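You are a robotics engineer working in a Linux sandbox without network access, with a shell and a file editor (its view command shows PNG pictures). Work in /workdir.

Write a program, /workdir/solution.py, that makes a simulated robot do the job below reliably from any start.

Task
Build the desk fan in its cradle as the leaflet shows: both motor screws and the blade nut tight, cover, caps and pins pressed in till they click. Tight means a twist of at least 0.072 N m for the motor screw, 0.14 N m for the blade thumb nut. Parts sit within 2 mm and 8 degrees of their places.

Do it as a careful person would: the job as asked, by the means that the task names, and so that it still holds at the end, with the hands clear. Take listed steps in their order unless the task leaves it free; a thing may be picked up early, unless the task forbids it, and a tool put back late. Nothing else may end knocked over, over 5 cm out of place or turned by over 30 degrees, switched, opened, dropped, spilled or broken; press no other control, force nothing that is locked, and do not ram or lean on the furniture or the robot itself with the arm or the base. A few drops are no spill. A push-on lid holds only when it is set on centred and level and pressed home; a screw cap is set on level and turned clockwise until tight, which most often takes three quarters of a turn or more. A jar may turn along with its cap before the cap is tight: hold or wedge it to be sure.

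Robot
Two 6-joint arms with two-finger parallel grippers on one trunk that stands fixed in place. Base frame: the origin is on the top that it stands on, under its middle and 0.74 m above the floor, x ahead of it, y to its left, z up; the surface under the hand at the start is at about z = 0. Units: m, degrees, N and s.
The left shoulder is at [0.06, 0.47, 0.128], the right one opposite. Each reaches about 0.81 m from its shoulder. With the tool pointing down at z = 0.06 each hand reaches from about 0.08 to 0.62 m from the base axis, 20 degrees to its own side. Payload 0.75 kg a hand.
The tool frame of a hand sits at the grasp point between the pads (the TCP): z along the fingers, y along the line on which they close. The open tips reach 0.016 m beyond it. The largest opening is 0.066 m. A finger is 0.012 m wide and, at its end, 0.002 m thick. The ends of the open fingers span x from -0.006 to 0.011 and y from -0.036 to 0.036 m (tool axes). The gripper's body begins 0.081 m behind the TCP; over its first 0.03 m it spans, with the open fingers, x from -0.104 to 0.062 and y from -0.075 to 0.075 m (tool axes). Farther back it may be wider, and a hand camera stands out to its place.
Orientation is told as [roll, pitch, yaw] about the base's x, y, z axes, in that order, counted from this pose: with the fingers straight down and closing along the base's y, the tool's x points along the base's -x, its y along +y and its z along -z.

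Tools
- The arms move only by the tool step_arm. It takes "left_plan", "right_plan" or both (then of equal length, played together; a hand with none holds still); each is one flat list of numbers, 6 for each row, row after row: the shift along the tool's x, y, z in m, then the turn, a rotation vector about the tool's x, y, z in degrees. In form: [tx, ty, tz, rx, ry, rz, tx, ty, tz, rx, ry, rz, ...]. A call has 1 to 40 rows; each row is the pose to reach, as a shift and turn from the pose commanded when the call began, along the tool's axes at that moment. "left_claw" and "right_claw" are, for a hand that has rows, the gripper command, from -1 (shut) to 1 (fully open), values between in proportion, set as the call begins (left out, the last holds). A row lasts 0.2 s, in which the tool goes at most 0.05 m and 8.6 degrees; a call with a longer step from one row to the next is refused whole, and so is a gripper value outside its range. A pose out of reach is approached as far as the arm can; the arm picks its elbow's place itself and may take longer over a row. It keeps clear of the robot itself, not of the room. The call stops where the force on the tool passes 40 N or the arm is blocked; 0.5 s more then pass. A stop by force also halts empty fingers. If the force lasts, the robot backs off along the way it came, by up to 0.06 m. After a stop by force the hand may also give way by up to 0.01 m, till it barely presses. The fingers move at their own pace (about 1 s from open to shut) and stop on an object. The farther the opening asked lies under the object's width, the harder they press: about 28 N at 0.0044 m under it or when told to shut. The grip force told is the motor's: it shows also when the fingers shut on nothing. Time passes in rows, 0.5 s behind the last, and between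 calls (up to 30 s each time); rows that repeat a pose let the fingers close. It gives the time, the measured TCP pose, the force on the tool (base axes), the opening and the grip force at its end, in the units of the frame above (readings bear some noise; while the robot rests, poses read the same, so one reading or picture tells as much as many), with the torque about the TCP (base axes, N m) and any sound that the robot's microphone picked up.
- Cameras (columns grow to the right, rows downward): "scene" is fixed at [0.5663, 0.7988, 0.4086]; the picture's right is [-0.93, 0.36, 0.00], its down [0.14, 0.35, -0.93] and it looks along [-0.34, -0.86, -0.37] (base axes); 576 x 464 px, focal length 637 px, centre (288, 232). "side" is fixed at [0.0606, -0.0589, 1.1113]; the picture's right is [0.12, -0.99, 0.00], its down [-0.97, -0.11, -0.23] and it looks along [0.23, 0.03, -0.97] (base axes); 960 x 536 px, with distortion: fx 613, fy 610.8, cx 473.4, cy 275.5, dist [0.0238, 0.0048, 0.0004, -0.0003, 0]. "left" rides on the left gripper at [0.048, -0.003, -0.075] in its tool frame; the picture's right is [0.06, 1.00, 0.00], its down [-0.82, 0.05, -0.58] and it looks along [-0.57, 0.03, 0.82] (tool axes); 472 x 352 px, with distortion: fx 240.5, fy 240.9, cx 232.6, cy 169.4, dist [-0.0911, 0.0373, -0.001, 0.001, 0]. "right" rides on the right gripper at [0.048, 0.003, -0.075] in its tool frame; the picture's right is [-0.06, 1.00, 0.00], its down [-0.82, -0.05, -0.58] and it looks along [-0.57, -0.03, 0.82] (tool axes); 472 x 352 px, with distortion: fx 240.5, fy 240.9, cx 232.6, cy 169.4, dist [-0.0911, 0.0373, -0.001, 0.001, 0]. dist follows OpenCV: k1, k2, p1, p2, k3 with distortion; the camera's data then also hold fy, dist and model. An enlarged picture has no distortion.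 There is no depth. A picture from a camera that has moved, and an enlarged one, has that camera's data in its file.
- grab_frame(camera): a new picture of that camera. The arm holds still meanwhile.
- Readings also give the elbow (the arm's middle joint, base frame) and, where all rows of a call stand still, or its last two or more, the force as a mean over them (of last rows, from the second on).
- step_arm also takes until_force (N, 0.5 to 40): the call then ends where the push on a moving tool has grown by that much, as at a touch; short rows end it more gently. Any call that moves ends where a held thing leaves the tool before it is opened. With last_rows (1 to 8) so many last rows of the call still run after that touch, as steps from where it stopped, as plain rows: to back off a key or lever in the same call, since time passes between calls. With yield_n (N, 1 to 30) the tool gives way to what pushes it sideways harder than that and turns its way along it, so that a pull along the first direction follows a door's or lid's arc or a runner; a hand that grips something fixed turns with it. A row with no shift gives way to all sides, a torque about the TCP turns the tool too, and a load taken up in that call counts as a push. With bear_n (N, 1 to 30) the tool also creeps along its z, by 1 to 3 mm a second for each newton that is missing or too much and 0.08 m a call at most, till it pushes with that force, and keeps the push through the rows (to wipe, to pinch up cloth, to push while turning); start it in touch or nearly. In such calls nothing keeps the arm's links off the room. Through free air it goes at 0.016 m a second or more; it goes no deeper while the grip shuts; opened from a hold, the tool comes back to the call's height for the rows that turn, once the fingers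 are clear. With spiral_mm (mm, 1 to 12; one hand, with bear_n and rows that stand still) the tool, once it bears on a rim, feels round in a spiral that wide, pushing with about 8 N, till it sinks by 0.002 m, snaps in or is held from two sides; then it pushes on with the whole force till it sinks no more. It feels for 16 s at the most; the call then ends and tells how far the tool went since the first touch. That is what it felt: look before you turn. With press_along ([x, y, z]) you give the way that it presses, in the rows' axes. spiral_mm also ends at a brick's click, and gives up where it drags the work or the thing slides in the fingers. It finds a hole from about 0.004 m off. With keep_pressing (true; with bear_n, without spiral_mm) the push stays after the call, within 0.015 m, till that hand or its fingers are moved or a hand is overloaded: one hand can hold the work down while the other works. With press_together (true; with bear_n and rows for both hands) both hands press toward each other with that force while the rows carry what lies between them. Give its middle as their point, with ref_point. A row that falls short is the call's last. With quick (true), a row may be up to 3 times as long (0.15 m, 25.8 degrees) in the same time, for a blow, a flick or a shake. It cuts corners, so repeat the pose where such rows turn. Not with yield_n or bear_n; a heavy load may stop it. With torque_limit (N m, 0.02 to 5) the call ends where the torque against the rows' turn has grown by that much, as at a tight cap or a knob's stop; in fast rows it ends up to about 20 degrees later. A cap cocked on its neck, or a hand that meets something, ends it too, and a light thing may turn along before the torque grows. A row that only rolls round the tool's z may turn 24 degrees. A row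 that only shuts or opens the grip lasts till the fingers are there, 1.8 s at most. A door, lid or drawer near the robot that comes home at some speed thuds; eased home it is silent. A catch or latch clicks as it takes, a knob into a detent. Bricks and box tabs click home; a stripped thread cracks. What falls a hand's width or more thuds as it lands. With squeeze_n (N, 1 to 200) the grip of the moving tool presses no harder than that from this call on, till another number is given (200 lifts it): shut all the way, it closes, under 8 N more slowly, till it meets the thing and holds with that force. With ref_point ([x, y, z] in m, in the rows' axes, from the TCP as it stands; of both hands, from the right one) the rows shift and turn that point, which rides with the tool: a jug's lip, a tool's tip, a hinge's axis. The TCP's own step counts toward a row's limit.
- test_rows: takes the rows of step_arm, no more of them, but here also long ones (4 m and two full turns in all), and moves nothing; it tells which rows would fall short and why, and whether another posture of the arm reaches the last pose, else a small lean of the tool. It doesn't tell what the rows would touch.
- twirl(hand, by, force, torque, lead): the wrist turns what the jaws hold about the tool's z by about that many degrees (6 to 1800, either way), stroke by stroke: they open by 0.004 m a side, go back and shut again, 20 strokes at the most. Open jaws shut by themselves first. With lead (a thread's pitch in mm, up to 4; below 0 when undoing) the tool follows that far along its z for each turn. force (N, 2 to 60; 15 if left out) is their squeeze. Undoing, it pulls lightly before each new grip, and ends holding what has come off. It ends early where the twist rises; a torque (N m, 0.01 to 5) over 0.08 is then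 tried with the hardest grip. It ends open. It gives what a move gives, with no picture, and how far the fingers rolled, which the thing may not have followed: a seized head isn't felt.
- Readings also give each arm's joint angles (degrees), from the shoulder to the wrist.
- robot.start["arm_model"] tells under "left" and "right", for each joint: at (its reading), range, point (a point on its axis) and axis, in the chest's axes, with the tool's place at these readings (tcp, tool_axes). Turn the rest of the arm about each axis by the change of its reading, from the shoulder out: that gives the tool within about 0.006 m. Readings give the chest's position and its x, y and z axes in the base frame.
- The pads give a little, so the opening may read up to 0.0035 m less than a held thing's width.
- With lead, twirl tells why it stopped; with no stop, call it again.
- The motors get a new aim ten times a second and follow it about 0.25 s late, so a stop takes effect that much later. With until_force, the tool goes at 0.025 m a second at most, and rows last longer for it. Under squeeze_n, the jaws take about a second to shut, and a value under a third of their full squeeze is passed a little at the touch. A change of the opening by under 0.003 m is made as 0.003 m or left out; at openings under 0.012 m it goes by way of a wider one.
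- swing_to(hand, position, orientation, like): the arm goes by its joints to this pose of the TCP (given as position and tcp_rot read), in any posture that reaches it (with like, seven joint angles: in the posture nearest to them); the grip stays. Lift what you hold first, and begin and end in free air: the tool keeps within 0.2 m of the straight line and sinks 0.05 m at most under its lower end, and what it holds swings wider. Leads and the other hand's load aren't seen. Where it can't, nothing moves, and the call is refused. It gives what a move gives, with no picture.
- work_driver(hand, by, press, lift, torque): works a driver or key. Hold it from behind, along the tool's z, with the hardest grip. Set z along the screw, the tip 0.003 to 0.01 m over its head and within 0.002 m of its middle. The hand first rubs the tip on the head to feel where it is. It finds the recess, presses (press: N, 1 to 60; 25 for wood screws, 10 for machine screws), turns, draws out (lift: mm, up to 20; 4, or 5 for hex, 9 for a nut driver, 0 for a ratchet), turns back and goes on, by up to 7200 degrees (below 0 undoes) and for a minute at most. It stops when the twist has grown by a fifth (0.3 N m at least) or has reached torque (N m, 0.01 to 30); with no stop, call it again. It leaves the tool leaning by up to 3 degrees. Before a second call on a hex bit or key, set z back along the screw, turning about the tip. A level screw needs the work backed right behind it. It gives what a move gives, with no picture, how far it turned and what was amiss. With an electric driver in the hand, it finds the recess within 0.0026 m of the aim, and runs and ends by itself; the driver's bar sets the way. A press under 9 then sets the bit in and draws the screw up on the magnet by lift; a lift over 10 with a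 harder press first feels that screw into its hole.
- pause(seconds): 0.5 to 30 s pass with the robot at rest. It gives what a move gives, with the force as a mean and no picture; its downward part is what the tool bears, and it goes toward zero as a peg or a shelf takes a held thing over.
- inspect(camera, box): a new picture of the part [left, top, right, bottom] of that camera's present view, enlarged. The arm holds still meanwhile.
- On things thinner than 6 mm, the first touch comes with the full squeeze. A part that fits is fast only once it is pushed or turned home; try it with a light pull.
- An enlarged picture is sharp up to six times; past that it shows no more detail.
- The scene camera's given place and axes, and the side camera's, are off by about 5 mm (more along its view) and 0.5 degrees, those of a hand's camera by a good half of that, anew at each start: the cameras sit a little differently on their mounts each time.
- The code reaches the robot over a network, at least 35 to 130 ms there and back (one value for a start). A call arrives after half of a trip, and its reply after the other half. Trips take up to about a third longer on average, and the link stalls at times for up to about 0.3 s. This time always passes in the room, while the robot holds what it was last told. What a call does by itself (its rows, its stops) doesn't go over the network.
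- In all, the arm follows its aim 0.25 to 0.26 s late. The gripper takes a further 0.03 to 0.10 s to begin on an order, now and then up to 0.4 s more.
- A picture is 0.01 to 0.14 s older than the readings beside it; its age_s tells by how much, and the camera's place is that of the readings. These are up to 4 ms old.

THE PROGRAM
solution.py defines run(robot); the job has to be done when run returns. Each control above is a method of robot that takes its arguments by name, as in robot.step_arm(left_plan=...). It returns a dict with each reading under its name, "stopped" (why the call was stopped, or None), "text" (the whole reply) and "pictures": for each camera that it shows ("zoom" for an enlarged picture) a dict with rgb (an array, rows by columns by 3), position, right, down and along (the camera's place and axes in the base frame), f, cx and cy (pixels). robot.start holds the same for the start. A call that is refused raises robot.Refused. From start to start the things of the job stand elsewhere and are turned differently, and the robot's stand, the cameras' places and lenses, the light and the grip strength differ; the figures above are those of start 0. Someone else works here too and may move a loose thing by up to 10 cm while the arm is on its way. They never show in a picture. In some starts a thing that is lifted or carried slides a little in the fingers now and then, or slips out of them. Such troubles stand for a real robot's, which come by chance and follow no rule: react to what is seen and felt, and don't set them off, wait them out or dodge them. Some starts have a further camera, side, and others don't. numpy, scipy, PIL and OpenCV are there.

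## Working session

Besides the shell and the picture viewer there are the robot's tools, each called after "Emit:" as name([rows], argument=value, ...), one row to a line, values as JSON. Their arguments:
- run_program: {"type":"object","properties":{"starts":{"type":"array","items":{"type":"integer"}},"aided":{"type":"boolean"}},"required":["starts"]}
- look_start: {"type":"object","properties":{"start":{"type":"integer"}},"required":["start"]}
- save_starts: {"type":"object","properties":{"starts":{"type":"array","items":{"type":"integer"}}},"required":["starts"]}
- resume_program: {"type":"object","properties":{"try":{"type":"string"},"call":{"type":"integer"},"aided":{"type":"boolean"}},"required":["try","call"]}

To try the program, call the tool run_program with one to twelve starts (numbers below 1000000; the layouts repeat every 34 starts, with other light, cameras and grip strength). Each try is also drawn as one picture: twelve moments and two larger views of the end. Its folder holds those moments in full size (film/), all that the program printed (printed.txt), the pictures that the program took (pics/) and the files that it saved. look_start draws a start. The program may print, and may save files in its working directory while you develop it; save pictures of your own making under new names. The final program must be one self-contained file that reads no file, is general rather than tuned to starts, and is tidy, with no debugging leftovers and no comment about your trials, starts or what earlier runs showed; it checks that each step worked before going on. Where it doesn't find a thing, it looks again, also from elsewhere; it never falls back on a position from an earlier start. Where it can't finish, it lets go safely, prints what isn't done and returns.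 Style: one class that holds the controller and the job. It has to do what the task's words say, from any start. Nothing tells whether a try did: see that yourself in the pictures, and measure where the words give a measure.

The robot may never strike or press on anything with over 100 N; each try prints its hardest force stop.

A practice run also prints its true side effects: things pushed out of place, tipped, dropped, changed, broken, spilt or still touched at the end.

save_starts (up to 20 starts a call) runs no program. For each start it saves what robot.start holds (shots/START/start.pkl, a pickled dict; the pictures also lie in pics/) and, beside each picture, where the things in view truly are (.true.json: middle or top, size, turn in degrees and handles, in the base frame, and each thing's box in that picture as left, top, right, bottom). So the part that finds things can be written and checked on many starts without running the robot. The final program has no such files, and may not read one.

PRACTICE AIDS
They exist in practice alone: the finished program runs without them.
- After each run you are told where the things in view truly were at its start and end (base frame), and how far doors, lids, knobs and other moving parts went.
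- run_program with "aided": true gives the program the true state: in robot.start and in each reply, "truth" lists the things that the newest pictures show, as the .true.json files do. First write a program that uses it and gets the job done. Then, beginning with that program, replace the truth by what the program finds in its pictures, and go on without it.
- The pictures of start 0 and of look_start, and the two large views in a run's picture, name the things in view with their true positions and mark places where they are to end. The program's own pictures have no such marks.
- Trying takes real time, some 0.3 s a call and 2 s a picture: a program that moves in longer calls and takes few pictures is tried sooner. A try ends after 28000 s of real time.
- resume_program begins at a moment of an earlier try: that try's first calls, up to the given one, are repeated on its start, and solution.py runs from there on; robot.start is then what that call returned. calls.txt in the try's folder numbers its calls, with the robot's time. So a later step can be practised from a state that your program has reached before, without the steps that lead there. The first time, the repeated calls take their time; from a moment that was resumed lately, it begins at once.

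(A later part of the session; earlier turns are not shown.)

```bash
cd /workdir; cat src/50_things.py; dev/lt 084_start89 "out of the right" 14 12
```

```text
    # ---------------------------------------------------------------- things

    def add_thing(self, part, pose):
        thing = SimpleNamespace(part=part, name=f"{part.name} {len(self.things)}", fitted=False, tight=False, stuck=False,
                                fallen=False, since=0, tried=[])
        self.things.append(thing)
        self.note_thing(thing, pose)
        return thing

    def note_thing(self, thing, pose, anchor=True):
        """Records where a thing is (None: unknown) and the room that it takes.

        anchor: whether later looks are to keep to this height.
        """
        thing.pose, part = pose, thing.part
        if pose is None:
            self.blocks.pop(thing.name, None)
            return
        if anchor:
            thing.height = apply(pose, part.model.middle)[2]
        if tilt(pose) < 12:
            blocks = (HOLLOW if part is HOUSING and thing.fitted else part.blocks) + (0, 0, heading(pose), 0, 0, 0, pose[2, 3] / MM)
            blocks[:, :2] = apply(pose, blocks[:, :3] * (MM, MM, 0))[:, :2] / MM
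        else:
            thing.pose = belly_down(pose) if part.lies and tilt(pose) < 168 else pose
            balls = part.balls[part.balls[:, 3] > MM] if part.lies else part.balls
            (x, y, z), r = apply(pose, balls[:, :3]).T / MM, balls[:, 3] / MM
            blocks = np.c_[x, y, 0 * r, r, r, r, z + r]
        self.blocks[thing.name] = blocks

    def all_of(self, part):
        return [thing for thing in self.things if thing.part is part]

    def the(self, part):
        return self.all_of(part)[0]

    @staticmethod
    def middle(thing):
        return apply(thing.pose, thing.part.model.middle)

    def screens(self, arm, thing):
        """The other things that may hide some of the thing from the arm's camera."""
        screens = [(CRADLE, shift())] * bool(thing.part.lies)
        for other in self.things:
            if arm.load is not None and other is arm.load.thing:
                if other is not thing:
                    screens.append((other.part.model, self.tool(arm) @ arm.load.pose))
            elif other is not thing and other.name in self.blocks:
                apart = norm(other.pose[:2, 3] - thing.pose[:2, 3])
                if apart < other.part.radius + thing.part.radius + 0.03:
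                    screens.append((WHIRL if other.part is ROTOR and other.fitted else other.part.model, other.pose))
        return screens

    def close_up(self, arm, part, pose, margin):
        return self.picture(arm, apply(pose, part.balls[:, :3]), margin + part.balls[:, 3].max() / MM)

    @staticmethod
    def slack(part, aside, up, lean, spin):
        return aside, aside, up, lean, lean, spin if part.fold else 0.01

    def locate(self, arm, thing, radius, askew=False):
        """Fits a thing in a new picture; it is sought that far (mm) from where it was.

        askew: whether it may also be higher or lower, or tilted.
        """
        part, screens, upright = thing.part, self.screens(arm, thing), tilt(thing.pose) < 30 or not thing.part.lies
        picture = self.close_up(arm, part, thing.pose, radius + 3)
        guesses = [thing.pose]
        if radius > 3:
            yaws = (0,) if upright and not part.fold else range(0, 360 // part.fold, 4) if upright and radius > 10 else (-5, 0, 5)
            guesses += self.search(part.model, picture, thing.pose, radius, yaws, 1, 2, screens)
        free, reach, least = 8 if radius > 3 else 2, 2 + askew, 0.0
        if part is SCREW and upright:
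            leans = ((0, 0), (10, 0), (-10, 0), (0, 10), (0, -10))[:5 if askew else 1]
            leans = [shift(z=0.016) @ turn(x, y) @ shift(z=-0.016) for x, y in leans]
            guesses, reach, least = [guess @ lean for guess in guesses for lean in leans], 1.2, 0.6 if askew else 0.48
        slack = self.slack(part, free, *(3, 4) if askew else (1.5, 0.4), free) if upright else (1, 8, 8, 10, 2, 0.01)
        fits = [self.fit(part.model, [picture], guess, slack, reach, screens,
                         raised(guess, thing.height - apply(guess, part.model.middle)[2])) for guess in guesses]
        best = max(fits, key=lambda fit: fit.merit)
        clear = self.proof(part.model, best.pose, picture, screens) > best.shown * (0.3 if part is SCREW else 0.45)
        if clear and best.share > 0.5 and best.exact > least and best.count > (50 if thing.fitted else 25):
            self.note_thing(thing, best.pose, askew)
            return True
        return False

    def look_at(self, thing, askew=False):
        """Takes a camera to where the thing was; returns the arm that then sees it, or None."""
        middle = self.middle(thing)
        for arm in self.nearer(middle):
            if self.go_and_see(arm, middle, 0.14 + thing.part.radius, middle[2] + 0.05, scatter=10):
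                return arm if self.locate(arm, thing, 12, askew) else None
        return None

    def check_load(self, arm):
        """Fits the held thing in a new picture; tells whether it was seen."""
        load, part = arm.load, arm.load.part
        if not self.holds(arm):
            raise Trouble(f"the {part.name} isn't held")
        picture = self.close_up(arm, part, self.tool(arm) @ load.pose, 7)
        details = [self.picture(arm, apply(picture.tool @ load.pose, [(0, 0, 0), (0, 0, 0.06)]), 10, 6)] if part is DRIVER else []
        pivot, small = picture.tool @ shift(*FINGER_ENDS), part in (SCREW, PIN)
        slack = self.slack(part, 2, 1.5, 6 if small else 3, 3)
        near = list(itertools.product((0, 1, -1)[:3 if part is SCREW else 1], (0,), (0, 6, -6), (0, 6, -6)[:3 if small else 1], (0,)))
        far = [(*slid, 0, 0) for slid in itertools.product((0, 4, -4), (0, 4, -3), (0, 12, -12, 24, -24)) if any(slid)]
        far += itertools.product((0,), (0,), (0, 12, -12), (0,), (10, -10, 20, -20))
        fits = []
        for slides, least in ((near, 0.85 if small else 0.6), (far, 0.7 if small else 0.45)):
            for x, z, lean, roll, skew in slides:
                moved = pivot @ shift(x * MM, 0, z * MM) @ turn(roll, lean, skew) @ shift(*-FINGER_ENDS)
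                fit = self.fit(part.model, [picture, *details], moved @ load.pose, slack, 1.2 if part is SCREW else 2.5,
                               prior=picture.tool @ load.taken if slides is near else None)
                fits.append((fit.merit * (1 if slides is near else 0.8), slides is far, fit))
            _, slid, best = max(fits, key=lambda item: item[0])
            if best.share > least and best.count > 20:
                load.pose = inverse(picture.tool) @ best.pose
                if slid or norm(step_of(inverse(load.taken) @ load.pose) / UNITS / slack) > 2.5:
                    load.taken = load.pose
                return True
        return False

    @staticmethod
    def holds(arm):
        return arm.load.width - min(5 * MM, arm.load.width / 2) < arm.width < arm.load.width + 3.5 * MM

    # ------------------------------------------------------------- searching

    @staticmethod
    def attitudes(part, tumbled):
        """How a loose part may lie at the origin, each with the turns on the level that make it look different.

        tumbled: whether it may be propped up any way.
        """
        if part.lies:
            lies = [(part.level, lean) for lean in range(180, 40 if part is TIPPED_MOTOR else 0, -22)] if tumbled else part.lies
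            return [(lie(part, height, lean), range(0, 360 if 10 < lean < 170 else 1, 8)) for height, lean in lies]
        pitch = 360 // (part.fold or 360)
        leans = [shift(z=0.009 * lean * part.radius) @ turn(y=lean) @ turn(z=spin)
                 for lean in (17, 34, 51)[:3 if tumbled else 1] for spin in range(0, pitch, 45 if tumbled else 60)]
        return [(shift(), range(0, pitch, 5))] + [(lean, range(0, 360, 5 if part.fold else 45)) for lean in leans]

    def likeness(self, part, pictures, guess, screens):
        """How well all the pictures bear out the part near the guess, and its fit in each."""
        poses, slack = [guess] * len(pictures), self.slack(part, 6, 6, 14, 14)
        for reach in (3, 1):
            fits = [self.fit(part.model, [picture], pose, slack, reach, screens) for picture, pose in zip(pictures, poses)]
            poses = [fit.pose for fit in fits]
        found = sum(fit.exact * fit.shown + self.proof(part.model, fit.pose, picture, screens) for picture, fit in zip(pictures, fits))
        apart = step_of(shift(*-part.model.middle) @ inverse(poses[0]) @ poses[-1] @ shift(*part.model.middle)) / UNITS
        balls, fixtures = part.balls[part.balls[:, 3] > MM * bool(part.lies)], [self.blocks[name] for name in ("plate", "brackets", "rack")]
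        sunk = max(min((balls[:, 3] - self.gaps(apply(pose, balls[:, :3]), blocks=np.vstack(fixtures))).max() for pose in poses),
                   -self.gaps(apply(poses[0], part.model.middle)) - 3 * MM) / MM
        share = found / (2 * max(sum(fit.shown for fit in fits), 130) + 20) - max(sunk - 2, 0) / 20
        return share - max(norm(apart[3:5]) - 8, 0) / 100 - max(norm(apart[:3]) - 5, 0) / 50, fits

    def seen(self, kinds, pictures, rests, radius, tumbled):
        """The kind and pose of a loose part that all the pictures show that near (mm) to a resting place, or None."""
        screens = [(CRADLE, shift())] + [(thing.part.model, thing.pose) for thing in self.things if thing.fitted and thing.part is not ROTOR]
        best, kind = (0.61, ()), None
        for part, picture, rest in itertools.product(kinds, pictures, rests):
            grain = max(part.radius / (22 * MM), radius / 25, 1)
            guesses = [guess for pose, yaws in self.attitudes(part, tumbled)
                       for guess in self.search(part.model, picture, shift(*rest) @ pose, radius, yaws, grain, 2)]
            fits = [self.fit(part.model, [picture], guess, self.slack(part, 6, 6, 14, 14), 2.5 * grain, screens) for guess in guesses]
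            for rough in sorted(fits, key=lambda fit: -fit.merit)[:4 if tumbled else 3]:
                result = self.likeness(part, pictures, rough.pose, screens)
                if result[0] > best[0]:
                    best, kind = result, part
        views = [(picture, fit.pose) for picture, fit in zip(pictures, best[1]) if fit.count > 30]
        if not views:
            return None
        middles = np.array([apply(pose, kind.model.middle) for _, pose in views])
        rays = unit(middles - [inverse(picture.view)[:3, 3] for picture, _ in views])
        weights = np.eye(3) - 0.9 * rays[:, :, None] * rays[:, None]
        middle = np.linalg.solve(weights.sum(0), np.einsum("nij,nj->i", weights, middles))
        return SimpleNamespace(part=kind, pose=self.at_rest(kind, middle, blend(views[0][1], views[-1][1], 0.5)))

    def at_rest(self, part, middle, attitude):
        """The pose of a part with that middle and attitude, made exact if it is nearly flat on the bench or the cradle."""
        (x, y, _), height, lean = attitude[:3, 2], middle[2] / MM, tilt(attitude)
        plate = 8 * (self.gaps(middle * (1, 1, 0), blocks=self.blocks["plate"]) < 0)
        usual = (part.lies[0], part.lies[-1]) if part.lies else [(part.model.middle[2] / MM, 0)]
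        flats = [(flat + rise, slope) for flat, slope in usual for rise in (0, plate)]
        height, lean = next((flat for flat in flats if abs(flat[0] - height) < 2.6 and abs(flat[1] - lean) < 4), (height - 0.7, lean))
        pose = lying(*middle[:2], np.degrees(np.arctan2(y, x))) @ lie(part, height, lean)
        return pose if part.lies else pose @ turn(z=heading(inverse(pose) @ attitude))

    def examine(self, kinds, spot, floors, radius=10, tumbled=False):
        """Finds out from two sides how a loose part lies on one of the floors, that near (mm) to a spot; or None."""
        part = kinds[0]
        reach = max(part.model.middle[2], part.radius) + 3 * MM
        radius = max(radius, kinds[-1].radius / MM * bool(kinds[-1].lies))
        rests = np.array([(*spot, floor * MM) for floor in sorted(floors)])
        points = rests + (0, 0, part.level * MM)
        for arm in self.nearer(spot):
            pictures = [self.picture(arm, points, radius + reach / MM) for slant in ((12, 22), (12, -22))
                        if self.go_and_see(arm, points[-1], 0.12 + reach + radius * MM, points[-1, 2] + 0.05, slant, 7)]
            if pictures:
                return self.seen(kinds, pictures, rests, radius, tumbled)
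        return None

    def remember(self, arm, thing):
        """Takes two pictures of the cradle, against which a small thing will stand out should it fall there."""
        if thing.part.radius < 0.05 and thing.part is not DRIVER:
            self.scenes = {thing.name: [(arm, self.panorama(arm)) for aside in (20, -20)
                                        if self.go_and_see(arm, (0.025, 0, 0.03), 0.31, 0.15, (10, aside), 4)]}

    def changes(self, thing):
        """The places round the cradle where something of the thing's size has turned up since it was taken."""
        size = min(max(thing.part.radius, thing.part.model.middle[2]), 0.025)
        grid = np.mgrid[-0.16:0.19:0.003, -0.19:0.19:0.003, 0.003:0.09:0.003].reshape(3, -1).T
        score = np.full(len(grid), float(thing.name in self.scenes))
        for arm, before in self.scenes.get(thing.name, ()):
            self.park(self.other(arm))
            self.travel(arm, before.read + arm.zeros, rest=2)
            self.set_claw(arm, OPEN)
            self.settle(arm, before.tool, 0.6)
            after = self.panorama(arm)
            change = np.pad(cv2.GaussianBlur(self.difference(before, after), (0, 0), size * after.f / 0.6), 1, constant_values=0.04)
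            columns, rows = np.clip(self.project(after, grid)[0] + 1.5, 0, np.array(change.shape[::-1]) - 1).astype(int).T
            score *= change[rows, columns]
        grid, score, middles = grid[score > 0.01], score[score > 0.01], []
        for middle in grid[np.argsort(-score)][:20000]:
            if len(middles) < 3 and all(norm(middle - other) > 2 * size for other in middles) \
                    and -2 * MM < min(self.gaps(middle), middle[2]) < size + 3 * MM:
                middles.append(middle)
        return middles

    def known(self, found):
        """Whether what was found is a thing whose place is known already."""
        return any(norm(self.middle(found) - self.middle(thing)) < 0.006 for thing in self.all_of(found.part) if thing.pose is not None)

    def strays(self, kinds, pictures, floors=(0,)):
        """Yields what the pictures lead to of loose parts that aren't known yet."""
        tried = []
        for part, floor in itertools.product(kinds, floors):
            for middle in self.suspects(part, pictures, floor):
                known = [self.middle(thing) for thing in self.all_of(part) if thing.pose is not None]
                if all(norm(middle - other) > 0.011 for other in known + tried):
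                    tried.append(middle)
                    found = self.examine(kinds, middle[:2], [floor])
                    if found and not self.known(found):
                        yield found

    def find_pins(self, pictures):
        lost = [pin for pin in self.all_of(PIN) if pin.pose is None]
        for pin, found in zip(lost, self.strays([PIN], pictures)):
            self.note_thing(pin, found.pose)

    def sightings(self, thing, spot):
        """Yields what ever wider looks find of a thing: at a spot, in the cradle, round about, all over the bench."""
        kinds = [MOTOR, TIPPED_MOTOR] if thing.part in (MOTOR, TIPPED_MOTOR) else [thing.part]
        rounds = [SPOTS, [(x + 0.06, y - 0.07) for x, y in SPOTS]]
        if spot is not None:
            if not thing.fallen:
                yield self.examine(kinds, spot, self.floors([spot], 0.012 + thing.part.radius / 2), 12)
            for middle in self.changes(thing):
                yield self.examine(kinds, middle[:2], [middle[2] / MM - kinds[-1].level], 10, True)
            yield self.examine(kinds, spot, self.floors([spot], 0.035 + thing.part.radius / 2), 35, thing.part.radius > 0.05)
            rounds = [[spot], spot + 0.08 * np.array(CORNERS)] + rounds
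        for spots in rounds:
            pictures = self.sweep(spots)
            if pictures:
                yield from self.strays(kinds, pictures, self.floors(spots, 0.09))

    def find(self, thing):
        """Looks for a thing where it was last, then farther and farther off."""
        last, spot = thing.pose, None if thing.pose is None else self.middle(thing)[:2]
        if last is not None and not thing.fallen and tilt(last) < 30 and (self.look_at(thing, True) or self.look_at(thing, True)):
            return
        self.note_thing(thing, None)
        for found in self.sightings(thing, spot):
            if found and not self.known(found):
                thing.part, thing.fallen = found.part, False
                return self.note_thing(thing, found.pose)
        self.note_thing(thing, last)
        raise Trouble(f"the {thing.part.name} wasn't found")
[1141 1736s] settle 0.28
[1144 1738s] check_load push pin w 0.0115 share 0.98 ex 0.81 n 94 moved [1.17 0.52 0.04 0.33 -1.15 0. ] ERR [0.2 0.4 0.1]
[1144 1738s] >> insert push pin [-58.25 -29.6 52.79 -0.26 -0.2 140.29]
[1147 1756s] check_load push pin w 0.0115 share 0.97 ex 0.83 n 94 moved [1.44 0.7 0.14 0.64 -1.48 -0. ] ERR [-0.6 -0.9 0.3]
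[1149 1758s] check_load push pin w 0.0115 share 0.97 ex 0.84 n 93 moved [1.45 0.72 0.16 0.66 -1.49 0. ] ERR [-0.7 -0.5 0.8]
[1151 1760s] settle 0.33
[1154 1764s] lower 0.4 off [1.81 -0.1 0.45 0.85 -0.3 0.69] xy [-1.33 1.24]
[1165 1785s] settle 0.42
[1170 1792s] TEXT heard: snap
[1172 1794s] press [0.9, 0.2, -0.3, -4.1, -7.2, -7.2, -7.2]
[1174 1797s] thumb push pin 15 True
[1174 1797s] >> set_aside push pin 16
[1174 1797s] >> pick push pin 16 right rough lean 30 at [101.71 71.45 32. ]
[1188 1814s] locate push pin 16 True share 0.93 ex 0.72 n 138 moved [0.45 -0.28 -1.44 0.26 0.62 0. ] ERR [0.1 0.9 1.4]
[1188 1814s] TROUBLE out of the right arm's reach
[1188 1814s] >> recover
[1188 1814s] >> find push pin 16
[1192 1823s] examine [102. 73.] [0] (12,) like 0.69 -> push pin [101.9 71.65 16. ] tilt 180 yaw -119 ERR [-0.1 -0.3 0. ]
[1192 1823s] >> set_aside push pin 16
[1192 1823s] >> pick push pin 16 right rough lean 30 at [101.9 71.65 32. ]
[1207 1846s] locate push pin 16 True share 0.92 ex 0.73 n 137 moved [0.39 0.34 -0.95 0.32 0.53 -0. ] ERR [-0.6 -0.7 1. ]
[1209 1848s] locate push pin 16 True share 0.93 ex 0.74 n 138 moved [0.32 -0.25 -1.18 -0.3 -0.68 0. ] ERR [-0.5 -0.9 1.2]
[1212 1851s] settle 0.41
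[1214 1853s] settle 0.38
[1217 1856s] check_load push pin w 0.0038 share 0.97 ex 0.84 n 105 moved [0.23 0.2 0.63 -0.61 -0.83 -0. ] ERR [-0.6 -0.8 -0.2]
[1221 1875s] check_load push pin w 0.0038 share 0.97 ex 0.74 n 105 moved [-0.06 0.17 0.73 -0.45 -0.02 0. ] ERR [0.2 0.8 0.8]
[1223 1879s] lower -0.2 off [-0.57 0.27 -0.85 -0.44 -0.13 0.91] xy [-0.28 -1.01]
```

```bash
cd /workdir; cat src/30_vision.py src/40_look.py
```

```text
    # ---------------------------------------------------------- edge fitting

    @staticmethod
    def project(picture, points):
        """Pixels and depths of points."""
        seen = apply(picture.view, points)
        depth = np.maximum(seen[..., 2], 1e-3)
        return seen[..., :2] / depth[..., None] * picture.f + picture.centre, depth

    @staticmethod
    def hides(model, points, eye):
        """Whether the model stands between the eye and each point (all in its frame)."""
        way = unit(eye - points)
        if not model.top:
            probes = points[:, None] + way[:, None] * np.arange(0.8, 34, 1.2)[:, None] * MM
            hidden = np.zeros(len(points), bool)
            for a, b, ra, rb, _ in model.tubes:
                share = (probes - a) @ (b - a) / norm(b - a) ** 2
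                off = norm(probes - a - share[..., None] * (b - a))
                hidden |= ((share > 0) & (share < 1) & (off < ra + (rb - ra) * share - 0.35 * MM)).any(1)
            return hidden
        rise = np.maximum(way[:, 2], 0.05)
        near = np.maximum((model.floor - points[:, 2]) / rise, 1.2 * MM)
        far = np.minimum((model.top - points[:, 2]) / rise, norm(eye - points))
        run = near[:, None] + np.maximum(far - near, 0)[:, None] * np.linspace(0, 1, 48) ** 1.5
        probes = points[:, None] + way[:, None] * run[..., None]
        cells = np.clip(np.round(probes[..., :2] / MM * 2 + 400).astype(int), 0, 799)
        return (model.relief[cells[..., 1], cells[..., 0]] > probes[..., 2] + 0.3 * MM).any(1)

    @staticmethod
    def behind_fingers(picture, points):
        """Whether a finger stands between the camera and each point."""
        both = np.vstack([inverse(picture.view)[:3, 3], points])
        hidden = np.zeros(len(points), bool)
        for (tool, width), side in itertools.product(picture.hands, (1, -1)):
            local = apply(inverse(tool), both) * (1, side, 1) - (0, width / 2, 0)
            outside = local @ FINGER_WEDGE[:, :3].T - FINGER_WEDGE[:, 3]
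            at_eye, at_point = outside[0], outside[1:]
            slope = at_point - at_eye
            cut = -at_eye / np.where(np.abs(slope) < 1e-12, 1e-12, slope)
            enter = np.where(slope < 0, cut, 0).max(1)
            leave = np.where(slope >= 0, cut, 1).min(1)
            hidden |= np.maximum(enter, 0) < np.minimum(leave, 1)
        return hidden

    def edges(self, model, pose, picture, screens=()):
        """The model's edge points that the picture can show, with tangents and tints."""
        eye = inverse(picture.view @ pose)[:3, 3]
        points, tangents, tints = [model.points], [model.tangents], [model.tints]
        for a, b, ra, rb, tint in model.tubes:
            axis = unit(b - a)
            across = eye - a - axis * ((eye - a) @ axis)
            lean = (ra + (rb - ra) * ((eye - a) @ axis) / norm(b - a)) / max(norm(across), 1e-6)
            if abs(lean) < 0.9:
                count = max(int(norm(b - a) / model.step), 2)
                share = ((np.arange(count) + 0.5) / count)[:, None]
                for side in (1, -1):
                    out = unit(across) * lean + side * np.cross(axis, unit(across)) * np.sqrt(1 - lean ** 2)
                    start, end = a + out * ra, b + out * rb
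                    points.append(start + (end - start) * share)
                    tangents.append(np.tile(side * unit(end - start), (count, 1)))
                    tints.append(np.tile(tint, (count, 1)))
        points, tangents, tints = np.vstack(points), np.vstack(tangents), np.vstack(tints)
        pixels, depth = self.project(picture, apply(pose, points))
        shown = (pixels > 4).all(1) & (pixels < np.array(picture.image.shape[1::-1]) - 5).all(1) & (depth > 0.02)
        points, tangents, tints = points[shown], tangents[shown], tints[shown]
        shown = ~self.hides(model, points, eye) & ~self.behind_fingers(picture, apply(pose, points))
        for other, place in screens:
            into = inverse(place) @ pose
            shown &= ~self.hides(other, apply(into, points), apply(into, eye))
        return points[shown], tangents[shown], tints[shown]

    def outline(self, picture, pose, points, tangents):
        """Pixels, outward normals and pixels per metre of edge points."""
        pixels, depth = self.project(picture, apply(pose, points))
        along = unit(self.project(picture, apply(pose, points + tangents * 1e-4))[0] - pixels)
        return pixels, np.c_[-along[:, 1], along[:, 0]], picture.f / depth

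    @staticmethod
    def slopes(picture, pixels, normals, span):
        """How the colour falls across each edge point, up to a span (px) either way, and the sharp part of that."""
        along = np.c_[normals[:, 1], -normals[:, 0]]
        line = pixels[:, None] + normals[:, None] * np.arange(-span - 1, span + 2)[:, None]
        profile = 0
        for aside in (-1.5, 0, 1.5):
            at = (line + aside * along[:, None]).astype(np.float32)
            profile = profile + cv2.remap(picture.image, at, None, cv2.INTER_LINEAR, borderMode=cv2.BORDER_REPLICATE) / np.float32(3)
        fall = profile[:, :-2] - profile[:, 2:]
        return fall, fall - cv2.blur(fall, (7, 1), borderType=cv2.BORDER_REPLICATE)

    def proof(self, model, pose, picture, screens):
        """The number of the model's edge points at which an edge stands out from the picture's grain."""
        points, tangents, _ = self.edges(model, pose, picture, screens)
        if len(points) < 6:
            return 0.0
        sharp = norm(cv2.blur(self.slopes(picture, *self.outline(picture, pose, points, tangents)[:2], 13)[1], (1, 5)))
        return np.clip((sharp[:, 12:15].max(1) / (np.median(sharp) + 0.01) - 2.5) / 1.5, 0, 1).sum()

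    def match(self, picture, pixels, normals, tints, reach):
        """For each edge point the offset (px) and contrast of the best edge within its reach (px)."""
        span = int(np.clip(np.ceil(reach.max()), 2, 40)) + 2
        fall, sharp = self.slopes(picture, pixels, normals, span + 1)
        fall = np.where(tints.any(1)[:, None], np.einsum("nkc,nc->nk", fall, tints), norm(sharp) * 1.5)
        before, here, after = fall[:, :-2], fall[:, 1:-1], fall[:, 2:]
        offsets = np.arange(-span, span + 1)
        peak = (here > before) & (here >= after) & (np.abs(offsets) <= reach[:, None] + 1)
        strong = np.maximum(np.where(peak, here, 0).max(1, keepdims=True), 1e-6)
        merit = np.where(peak, np.minimum(here / strong, 0.6), 0) * np.exp(-(offsets / reach[:, None]) ** 2)
        rows, best = np.arange(len(pixels)), merit.argmax(1)
        a, b, c = before[rows, best], here[rows, best], after[rows, best]
        fine = np.clip((a - c) / np.minimum(2 * (a - 2 * b + c), -1e-6), -0.5, 0.5)
        return offsets[best] + fine, np.where(merit[rows, best] > 0, b, 0)

    def fit(self, model, pictures, guess, slack, reach, screens=(), prior=None):
        """Fits the model's pose to the pictures.

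        slack: how far (mm, degrees; the model's axes) it may lie from the prior pose.
        reach: how far (mm) from the guess its edges are sought at first.
        The result tells the share of the edges that were found, the share found exactly, a merit
        to choose among fits by, and how sure the pose is.
        """
        pose, prior = guess, guess if prior is None else prior
        stiffness = 1 / np.r_[np.array(slack, float) * UNITS, model.doubt] ** 2
        result = SimpleNamespace(pose=guess, share=0.0, count=0, shown=0, exact=0.0, merit=0.0, grip=np.zeros((6, 6)))
        reaches = [reach] + [r for r in (4.0, 2.5, 1.5, 1.0) if r < reach] + [0.7, 0.6]
        for number, reach in enumerate(reaches):
            if number in (0, 2):
                sets = [(p, *self.edges(model, pose, p, screens)) for p in pictures]
                sets = [s for s in sets if len(s[1])]
            if not sets:
                return result
            rows, misses, contrasts, noises = [], [], [], []
            for picture, points, tangents, tints in sets:
                pixels, normals, scale = self.outline(picture, pose, points, tangents)
                offset, contrast = self.match(picture, pixels, normals, tints, np.maximum(reach * MM * scale, 1.5))
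                to_camera = picture.view @ pose
                seen = apply(to_camera, points)
                pull = np.c_[normals, -(normals * seen[:, :2]).sum(1) / seen[:, 2]] @ to_camera[:3, :3]
                rows.append(np.c_[pull, np.cross(points, pull), (pull * (points - model.middle)).sum(1)])
                misses.append(offset / scale)
                contrasts.append(contrast)
                noises.append(np.hypot(0.25 / scale, 0.08 * MM))
            rows, misses, contrasts, noises = (np.concatenate(x) for x in (rows, misses, contrasts, noises))
            trust = np.clip((contrasts - 1.0) / 4.0, 0, 1)
            away, change = np.r_[step_of(inverse(prior) @ pose), 0], np.zeros(7)
            for limit in (1.2, 0.8, 0.6, 0.45):
                limit = np.maximum(limit * reach * MM, 4 * noises)
                weight = trust * np.clip(1 - ((misses - rows @ change) / limit) ** 2, 0, 1) ** 2 / (3 * noises) ** 2
                grip = rows.T @ (rows * weight[:, None])
                change = np.linalg.solve(grip + np.diag(stiffness), rows.T @ (weight * misses) - stiffness * away)
            pose = pose @ motion(change[:6])
        off = np.abs(misses - rows @ change) / noises
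        found, exact = trust * (off < 3), trust * np.exp(-off ** 2 / 2)
        return SimpleNamespace(pose=pose, share=found.mean(), count=found.sum(), shown=len(found), exact=exact.mean(),
                               merit=exact.sum() * exact.mean(), grip=grip[:6, :6])

    def search(self, model, picture, guess, radius, yaws, grain, keep=3, screens=()):
        """The best few poses among the guess shifted (mm) and turned on the level."""
        pivot = shift(*apply(guess, model.middle))
        blur = max(0.55 * grain * MM * picture.f / self.project(picture, pivot[:3, 3])[1], 0.6)
        shrink = min(1.0, 1.2 / blur)
        image = cv2.resize(picture.image, None, fx=shrink, fy=shrink, interpolation=cv2.INTER_AREA)
        image = cv2.GaussianBlur(image, (0, 0), blur * shrink)
        fine = min(1.0, 2.2 * shrink)
        edges = self.grain_of(cv2.resize(picture.image, None, fx=fine, fy=fine, interpolation=cv2.INTER_AREA))
        edges = cv2.resize(cv2.GaussianBlur(edges, (0, 0), blur * fine), image.shape[1::-1]) * max(blur * fine, 1) * 1.5
        slopes = np.dstack([cv2.Sobel(image, cv2.CV_32F, 1, 0) / 4, cv2.Sobel(image, cv2.CV_32F, 0, 1) / 4, edges])
        slopes[[0, -1]] = slopes[:, [0, -1]] = 0
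        side = np.arange(-int(radius / grain), int(radius / grain) + 1) * grain * MM
        grid = np.array([(x, y, 0) for x in side for y in side if np.hypot(x, y) <= radius * MM + 1e-9])
        found, listed = [], np.inf
        for yaw in yaws:
            pose = pivot @ turn(z=yaw) @ inverse(pivot) @ guess
            if abs(yaw - listed) > 20:
                listed, shown = yaw, self.edges(model, pose, picture, screens)
                points, tangents, tints = (x[::max(len(shown[0]) // 90, 1)] for x in shown)
            if len(points) < 8:
                continue
            pixels, normals, _ = self.outline(picture, pose, points, tangents)
            at = np.round((self.project(picture, apply(pose, points) + grid[:, None])[0] + 0.5) * shrink - 0.5).astype(int)
            slope = slopes[np.clip(at[..., 1], 0, len(image) - 1), np.clip(at[..., 0], 0, image.shape[1] - 1)]
            (x, y), fall = normals.T, -((slope[..., :3] * normals[:, :1] + slope[..., 3:6] * normals[:, 1:]) * tints).sum(2)
            sharp = slope[..., 6] * (x * x - y * y) + slope[..., 7] * 2 * x * y
            score = np.where(tints.any(1), fall / (np.abs(fall) + 4), sharp).mean(1)
            found.append((score.max(), shift(*grid[score.argmax()]) @ pose, points))
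        best = []
        for _, pose, points in sorted(found, key=lambda item: -item[0]):
            if all(norm(apply(pose, points) - apply(other, points)).max() > 4 * grain * MM for other in best):
                best.append(pose)
            if len(best) == keep:
                break
        return best

    # --------------------------------------------------------------- looking

    def picture(self, arm, points=None, margin=6.0, most=5.0):
        """An undistorted picture from a hand's camera, enlarged to the points with a margin (mm)."""
        size, lens = arm.size, arm.lens
        low, high = np.zeros(2), size
        if points is not None:
            seen = apply(inverse(self.tool(arm) @ arm.mount), points)
            depth = np.maximum(seen[:, 2:], 0.02)
            rays = np.clip(np.vstack([(seen[:, :2] + way * margin * MM) / depth for way in (1, -1)]), -1.2, 1.2)
            square = (rays ** 2).sum(1, keepdims=True)
            pixels = rays * (1 + lens["dist"][0] * square + lens["dist"][1] * square ** 2) * lens["f"]
            pixels = np.clip(pixels + (lens["cx"], lens["cy"]), 0, size)
            span = size * np.clip((np.ptp(pixels, axis=0) / size).max(), 1 / most, 1)
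            low = np.clip((pixels.min(0) + pixels.max(0) - span) / 2, 0, size - span)
            high = low + span
        return self.snap(arm, low, high)

    def snap(self, arm, low, high):
        shot = self.robot.inspect(camera=arm.name, box=np.r_[low, high].tolist())["pictures"]["zoom"]
        read = self.told_angles(arm, self.told_camera(shot) @ inverse(arm.told_mount))
        tool, mate = chain(arm.base, read + arm.zeros)[6], self.other(arm)
        image = shot["rgb"].astype(np.float32)
        return SimpleNamespace(image=cv2.GaussianBlur(image, (0, 0), 0.7), f=shot["f"], read=read, tool=tool,
                               centre=np.array([shot["cx"], shot["cy"]]) - 0.5, view=inverse(tool @ arm.mount),
                               hands=[(tool, arm.width), (self.tool(mate), mate.width)])

    def eye_pose(self, arm, target, distance, roll=0.0, slant=(0.0, 0.0), up=0.25):
        """The tool pose from which the camera sees the target, above the fingers, from that far.

        slant: the line of sight's lean (degrees) outward from the shoulder and to the left of that.
        roll: the camera's turn about that line; at 0 the fingers are on the shoulder's side.
        """
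        out = np.degrees(np.arctan2(*(np.array(target) - arm.base[:3, 3])[1::-1]))
        sight = shift(*target) @ turn(z=out) @ turn(slant[1], -slant[0]) @ turn(z=roll - 90) @ turn(x=180)
        return sight @ shift(z=-distance) @ turn(x=-np.degrees(np.arctan(up))) @ inverse(arm.mount)

    # ----------------------------------------------------------- calibration

    def match_readings(self):
        """Learns how the told places of the cameras go with the told tool poses."""
        steps = {arm.name: [] for arm in self.arms}
        for _ in range(4):
            self.note(self.robot.pause(seconds=1.5))
            for arm in self.arms:
                shot = self.robot.inspect(camera=arm.name, box=[0, 0, *arm.size.tolist()])["pictures"]["zoom"]
                steps[arm.name].append(step_of(inverse(self.told_pose(arm.name) @ arm.told_mount) @ self.told_camera(shot)))
        for arm in self.arms:
            arm.told_mount = arm.told_mount @ motion(np.mean(steps[arm.name][1:], 0))

    def recalibrate(self, arm):
        """Fits the arm's errors to all its sights of the cradle."""
        reads = np.array([sight.read for sight in arm.sights])

        def misses(errors):
            base, zeros, mount = self.geometry(arm, errors)
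            cameras = chain(base, reads + zeros)[:, 6] @ mount
            return np.array([sight.scale @ step_of(camera @ sight.cradle) for sight, camera in zip(arm.sights, cameras)])

        for number in range(6):
            miss = misses(arm.errors)
            trust = 1 / np.sqrt(1 + (miss ** 2).sum(1, keepdims=True) / (15 if number > 2 else np.inf))
            slopes = np.array([((misses(arm.errors + step) - miss) * trust).ravel() for step in np.eye(18) * 1e-6]).T / 1e-6
            rows = np.r_[slopes, np.diag(1 / DOUBT)]
            arm.errors = arm.errors - np.linalg.lstsq(rows, np.r_[(miss * trust).ravel(), arm.errors / DOUBT], rcond=None)[0]
        arm.base, arm.zeros, arm.mount = self.geometry(arm, arm.errors)
        self.note_stands()
        return (misses(arm.errors) ** 2).sum(1)

    def sight_cradle(self, arm):
        """Finds the cradle in a new picture and adds that to the arm's sights."""
        count = len(arm.sights)
        picture = self.picture(arm) if count < 2 else self.picture(arm, CRADLE.points, 25 if count < 4 else 8)
        tries = [(12, 2, (0,))] * (count > 3) + [(40, 3, (-4, 0, 4))] * (count > 0) + [(110, 4.5, range(-8, 9, 4))]
        for radius, grain, yaws in tries:
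            fits = []
            for guess in self.search(CRADLE, picture, shift(), radius, yaws, grain):
                for lean in [(0, 0)] + [(4, 0), (-4, 0), (0, 4), (0, -4)] * (radius > 20):
                    rough = self.fit(CRADLE, [picture], guess @ turn(*lean), (20, 20, 20, 5, 5, 5), 3 * grain)
                    fits.append(self.fit(CRADLE, [picture], rough.pose, (20, 20, 20, 5, 5, 5), 3))
            best = max(fits, key=lambda fit: fit.count, default=None)
            if best and best.share > 0.62 and best.count > 200:
                noise = 2 * np.linalg.inv(best.grip) + np.diag(np.array([0.25, 0.25, 0.25, 0.06, 0.06, 0.06]) * UNITS) ** 2
                arm.sights.append(SimpleNamespace(read=picture.read, cradle=picture.view @ best.pose,
                                                  scale=np.linalg.inv(np.linalg.cholesky(noise))))
                return self.recalibrate(arm)

    def calibrate(self, arm):
        """Looks at the cradle from many sides to learn where the arm and its camera truly are."""
        views = [(0.36, 0, (10, 0)), (0.34, 60, (15, 0)), (0.34, -60, (15, 0)), (0.3, 0, (-5, 15)), (0.3, 180, (15, 0)),
                 (0.27, 110, (30, -15)), (0.27, -110, (30, 15)), (0.3, 0, (30, -20)), (0.25, 90, (0, 10)),
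                 (0.25, -90, (0, -10)), (0.24, 150, (-5, -12)), (0.24, -150, (35, 12)), (0.26, 30, (20, 25)),
                 (0.26, -30, (-5, -22)), (0.3, 75, (35, 0)), (0.3, -75, (5, 20)), (0.33, 20, (0, 0))]
        for distance, roll, slant in views:
            for _ in range(40):
                goal = posture(arm.base, self.eye_pose(arm, (0.015, 0, 0), distance, roll, slant, 0.3))
                if goal is not None and self.room(arm, goal) > 0.03 and chain(arm.base, goal)[6, 2, 3] > 0.11:
                    self.travel(arm, goal, rest=2)
                    misses = self.sight_cradle(arm)
                    if misses is not None and (misses < 25).sum() >= 12:
                        return
                    break
                distance, roll = distance + self.random.normal(0.002, 0.01), roll + self.random.normal(0, 8)
                slant = slant + self.random.normal((1, 0), 3)
        if len(arm.sights) < 6:
            raise Trouble("the cradle wasn't found")
```

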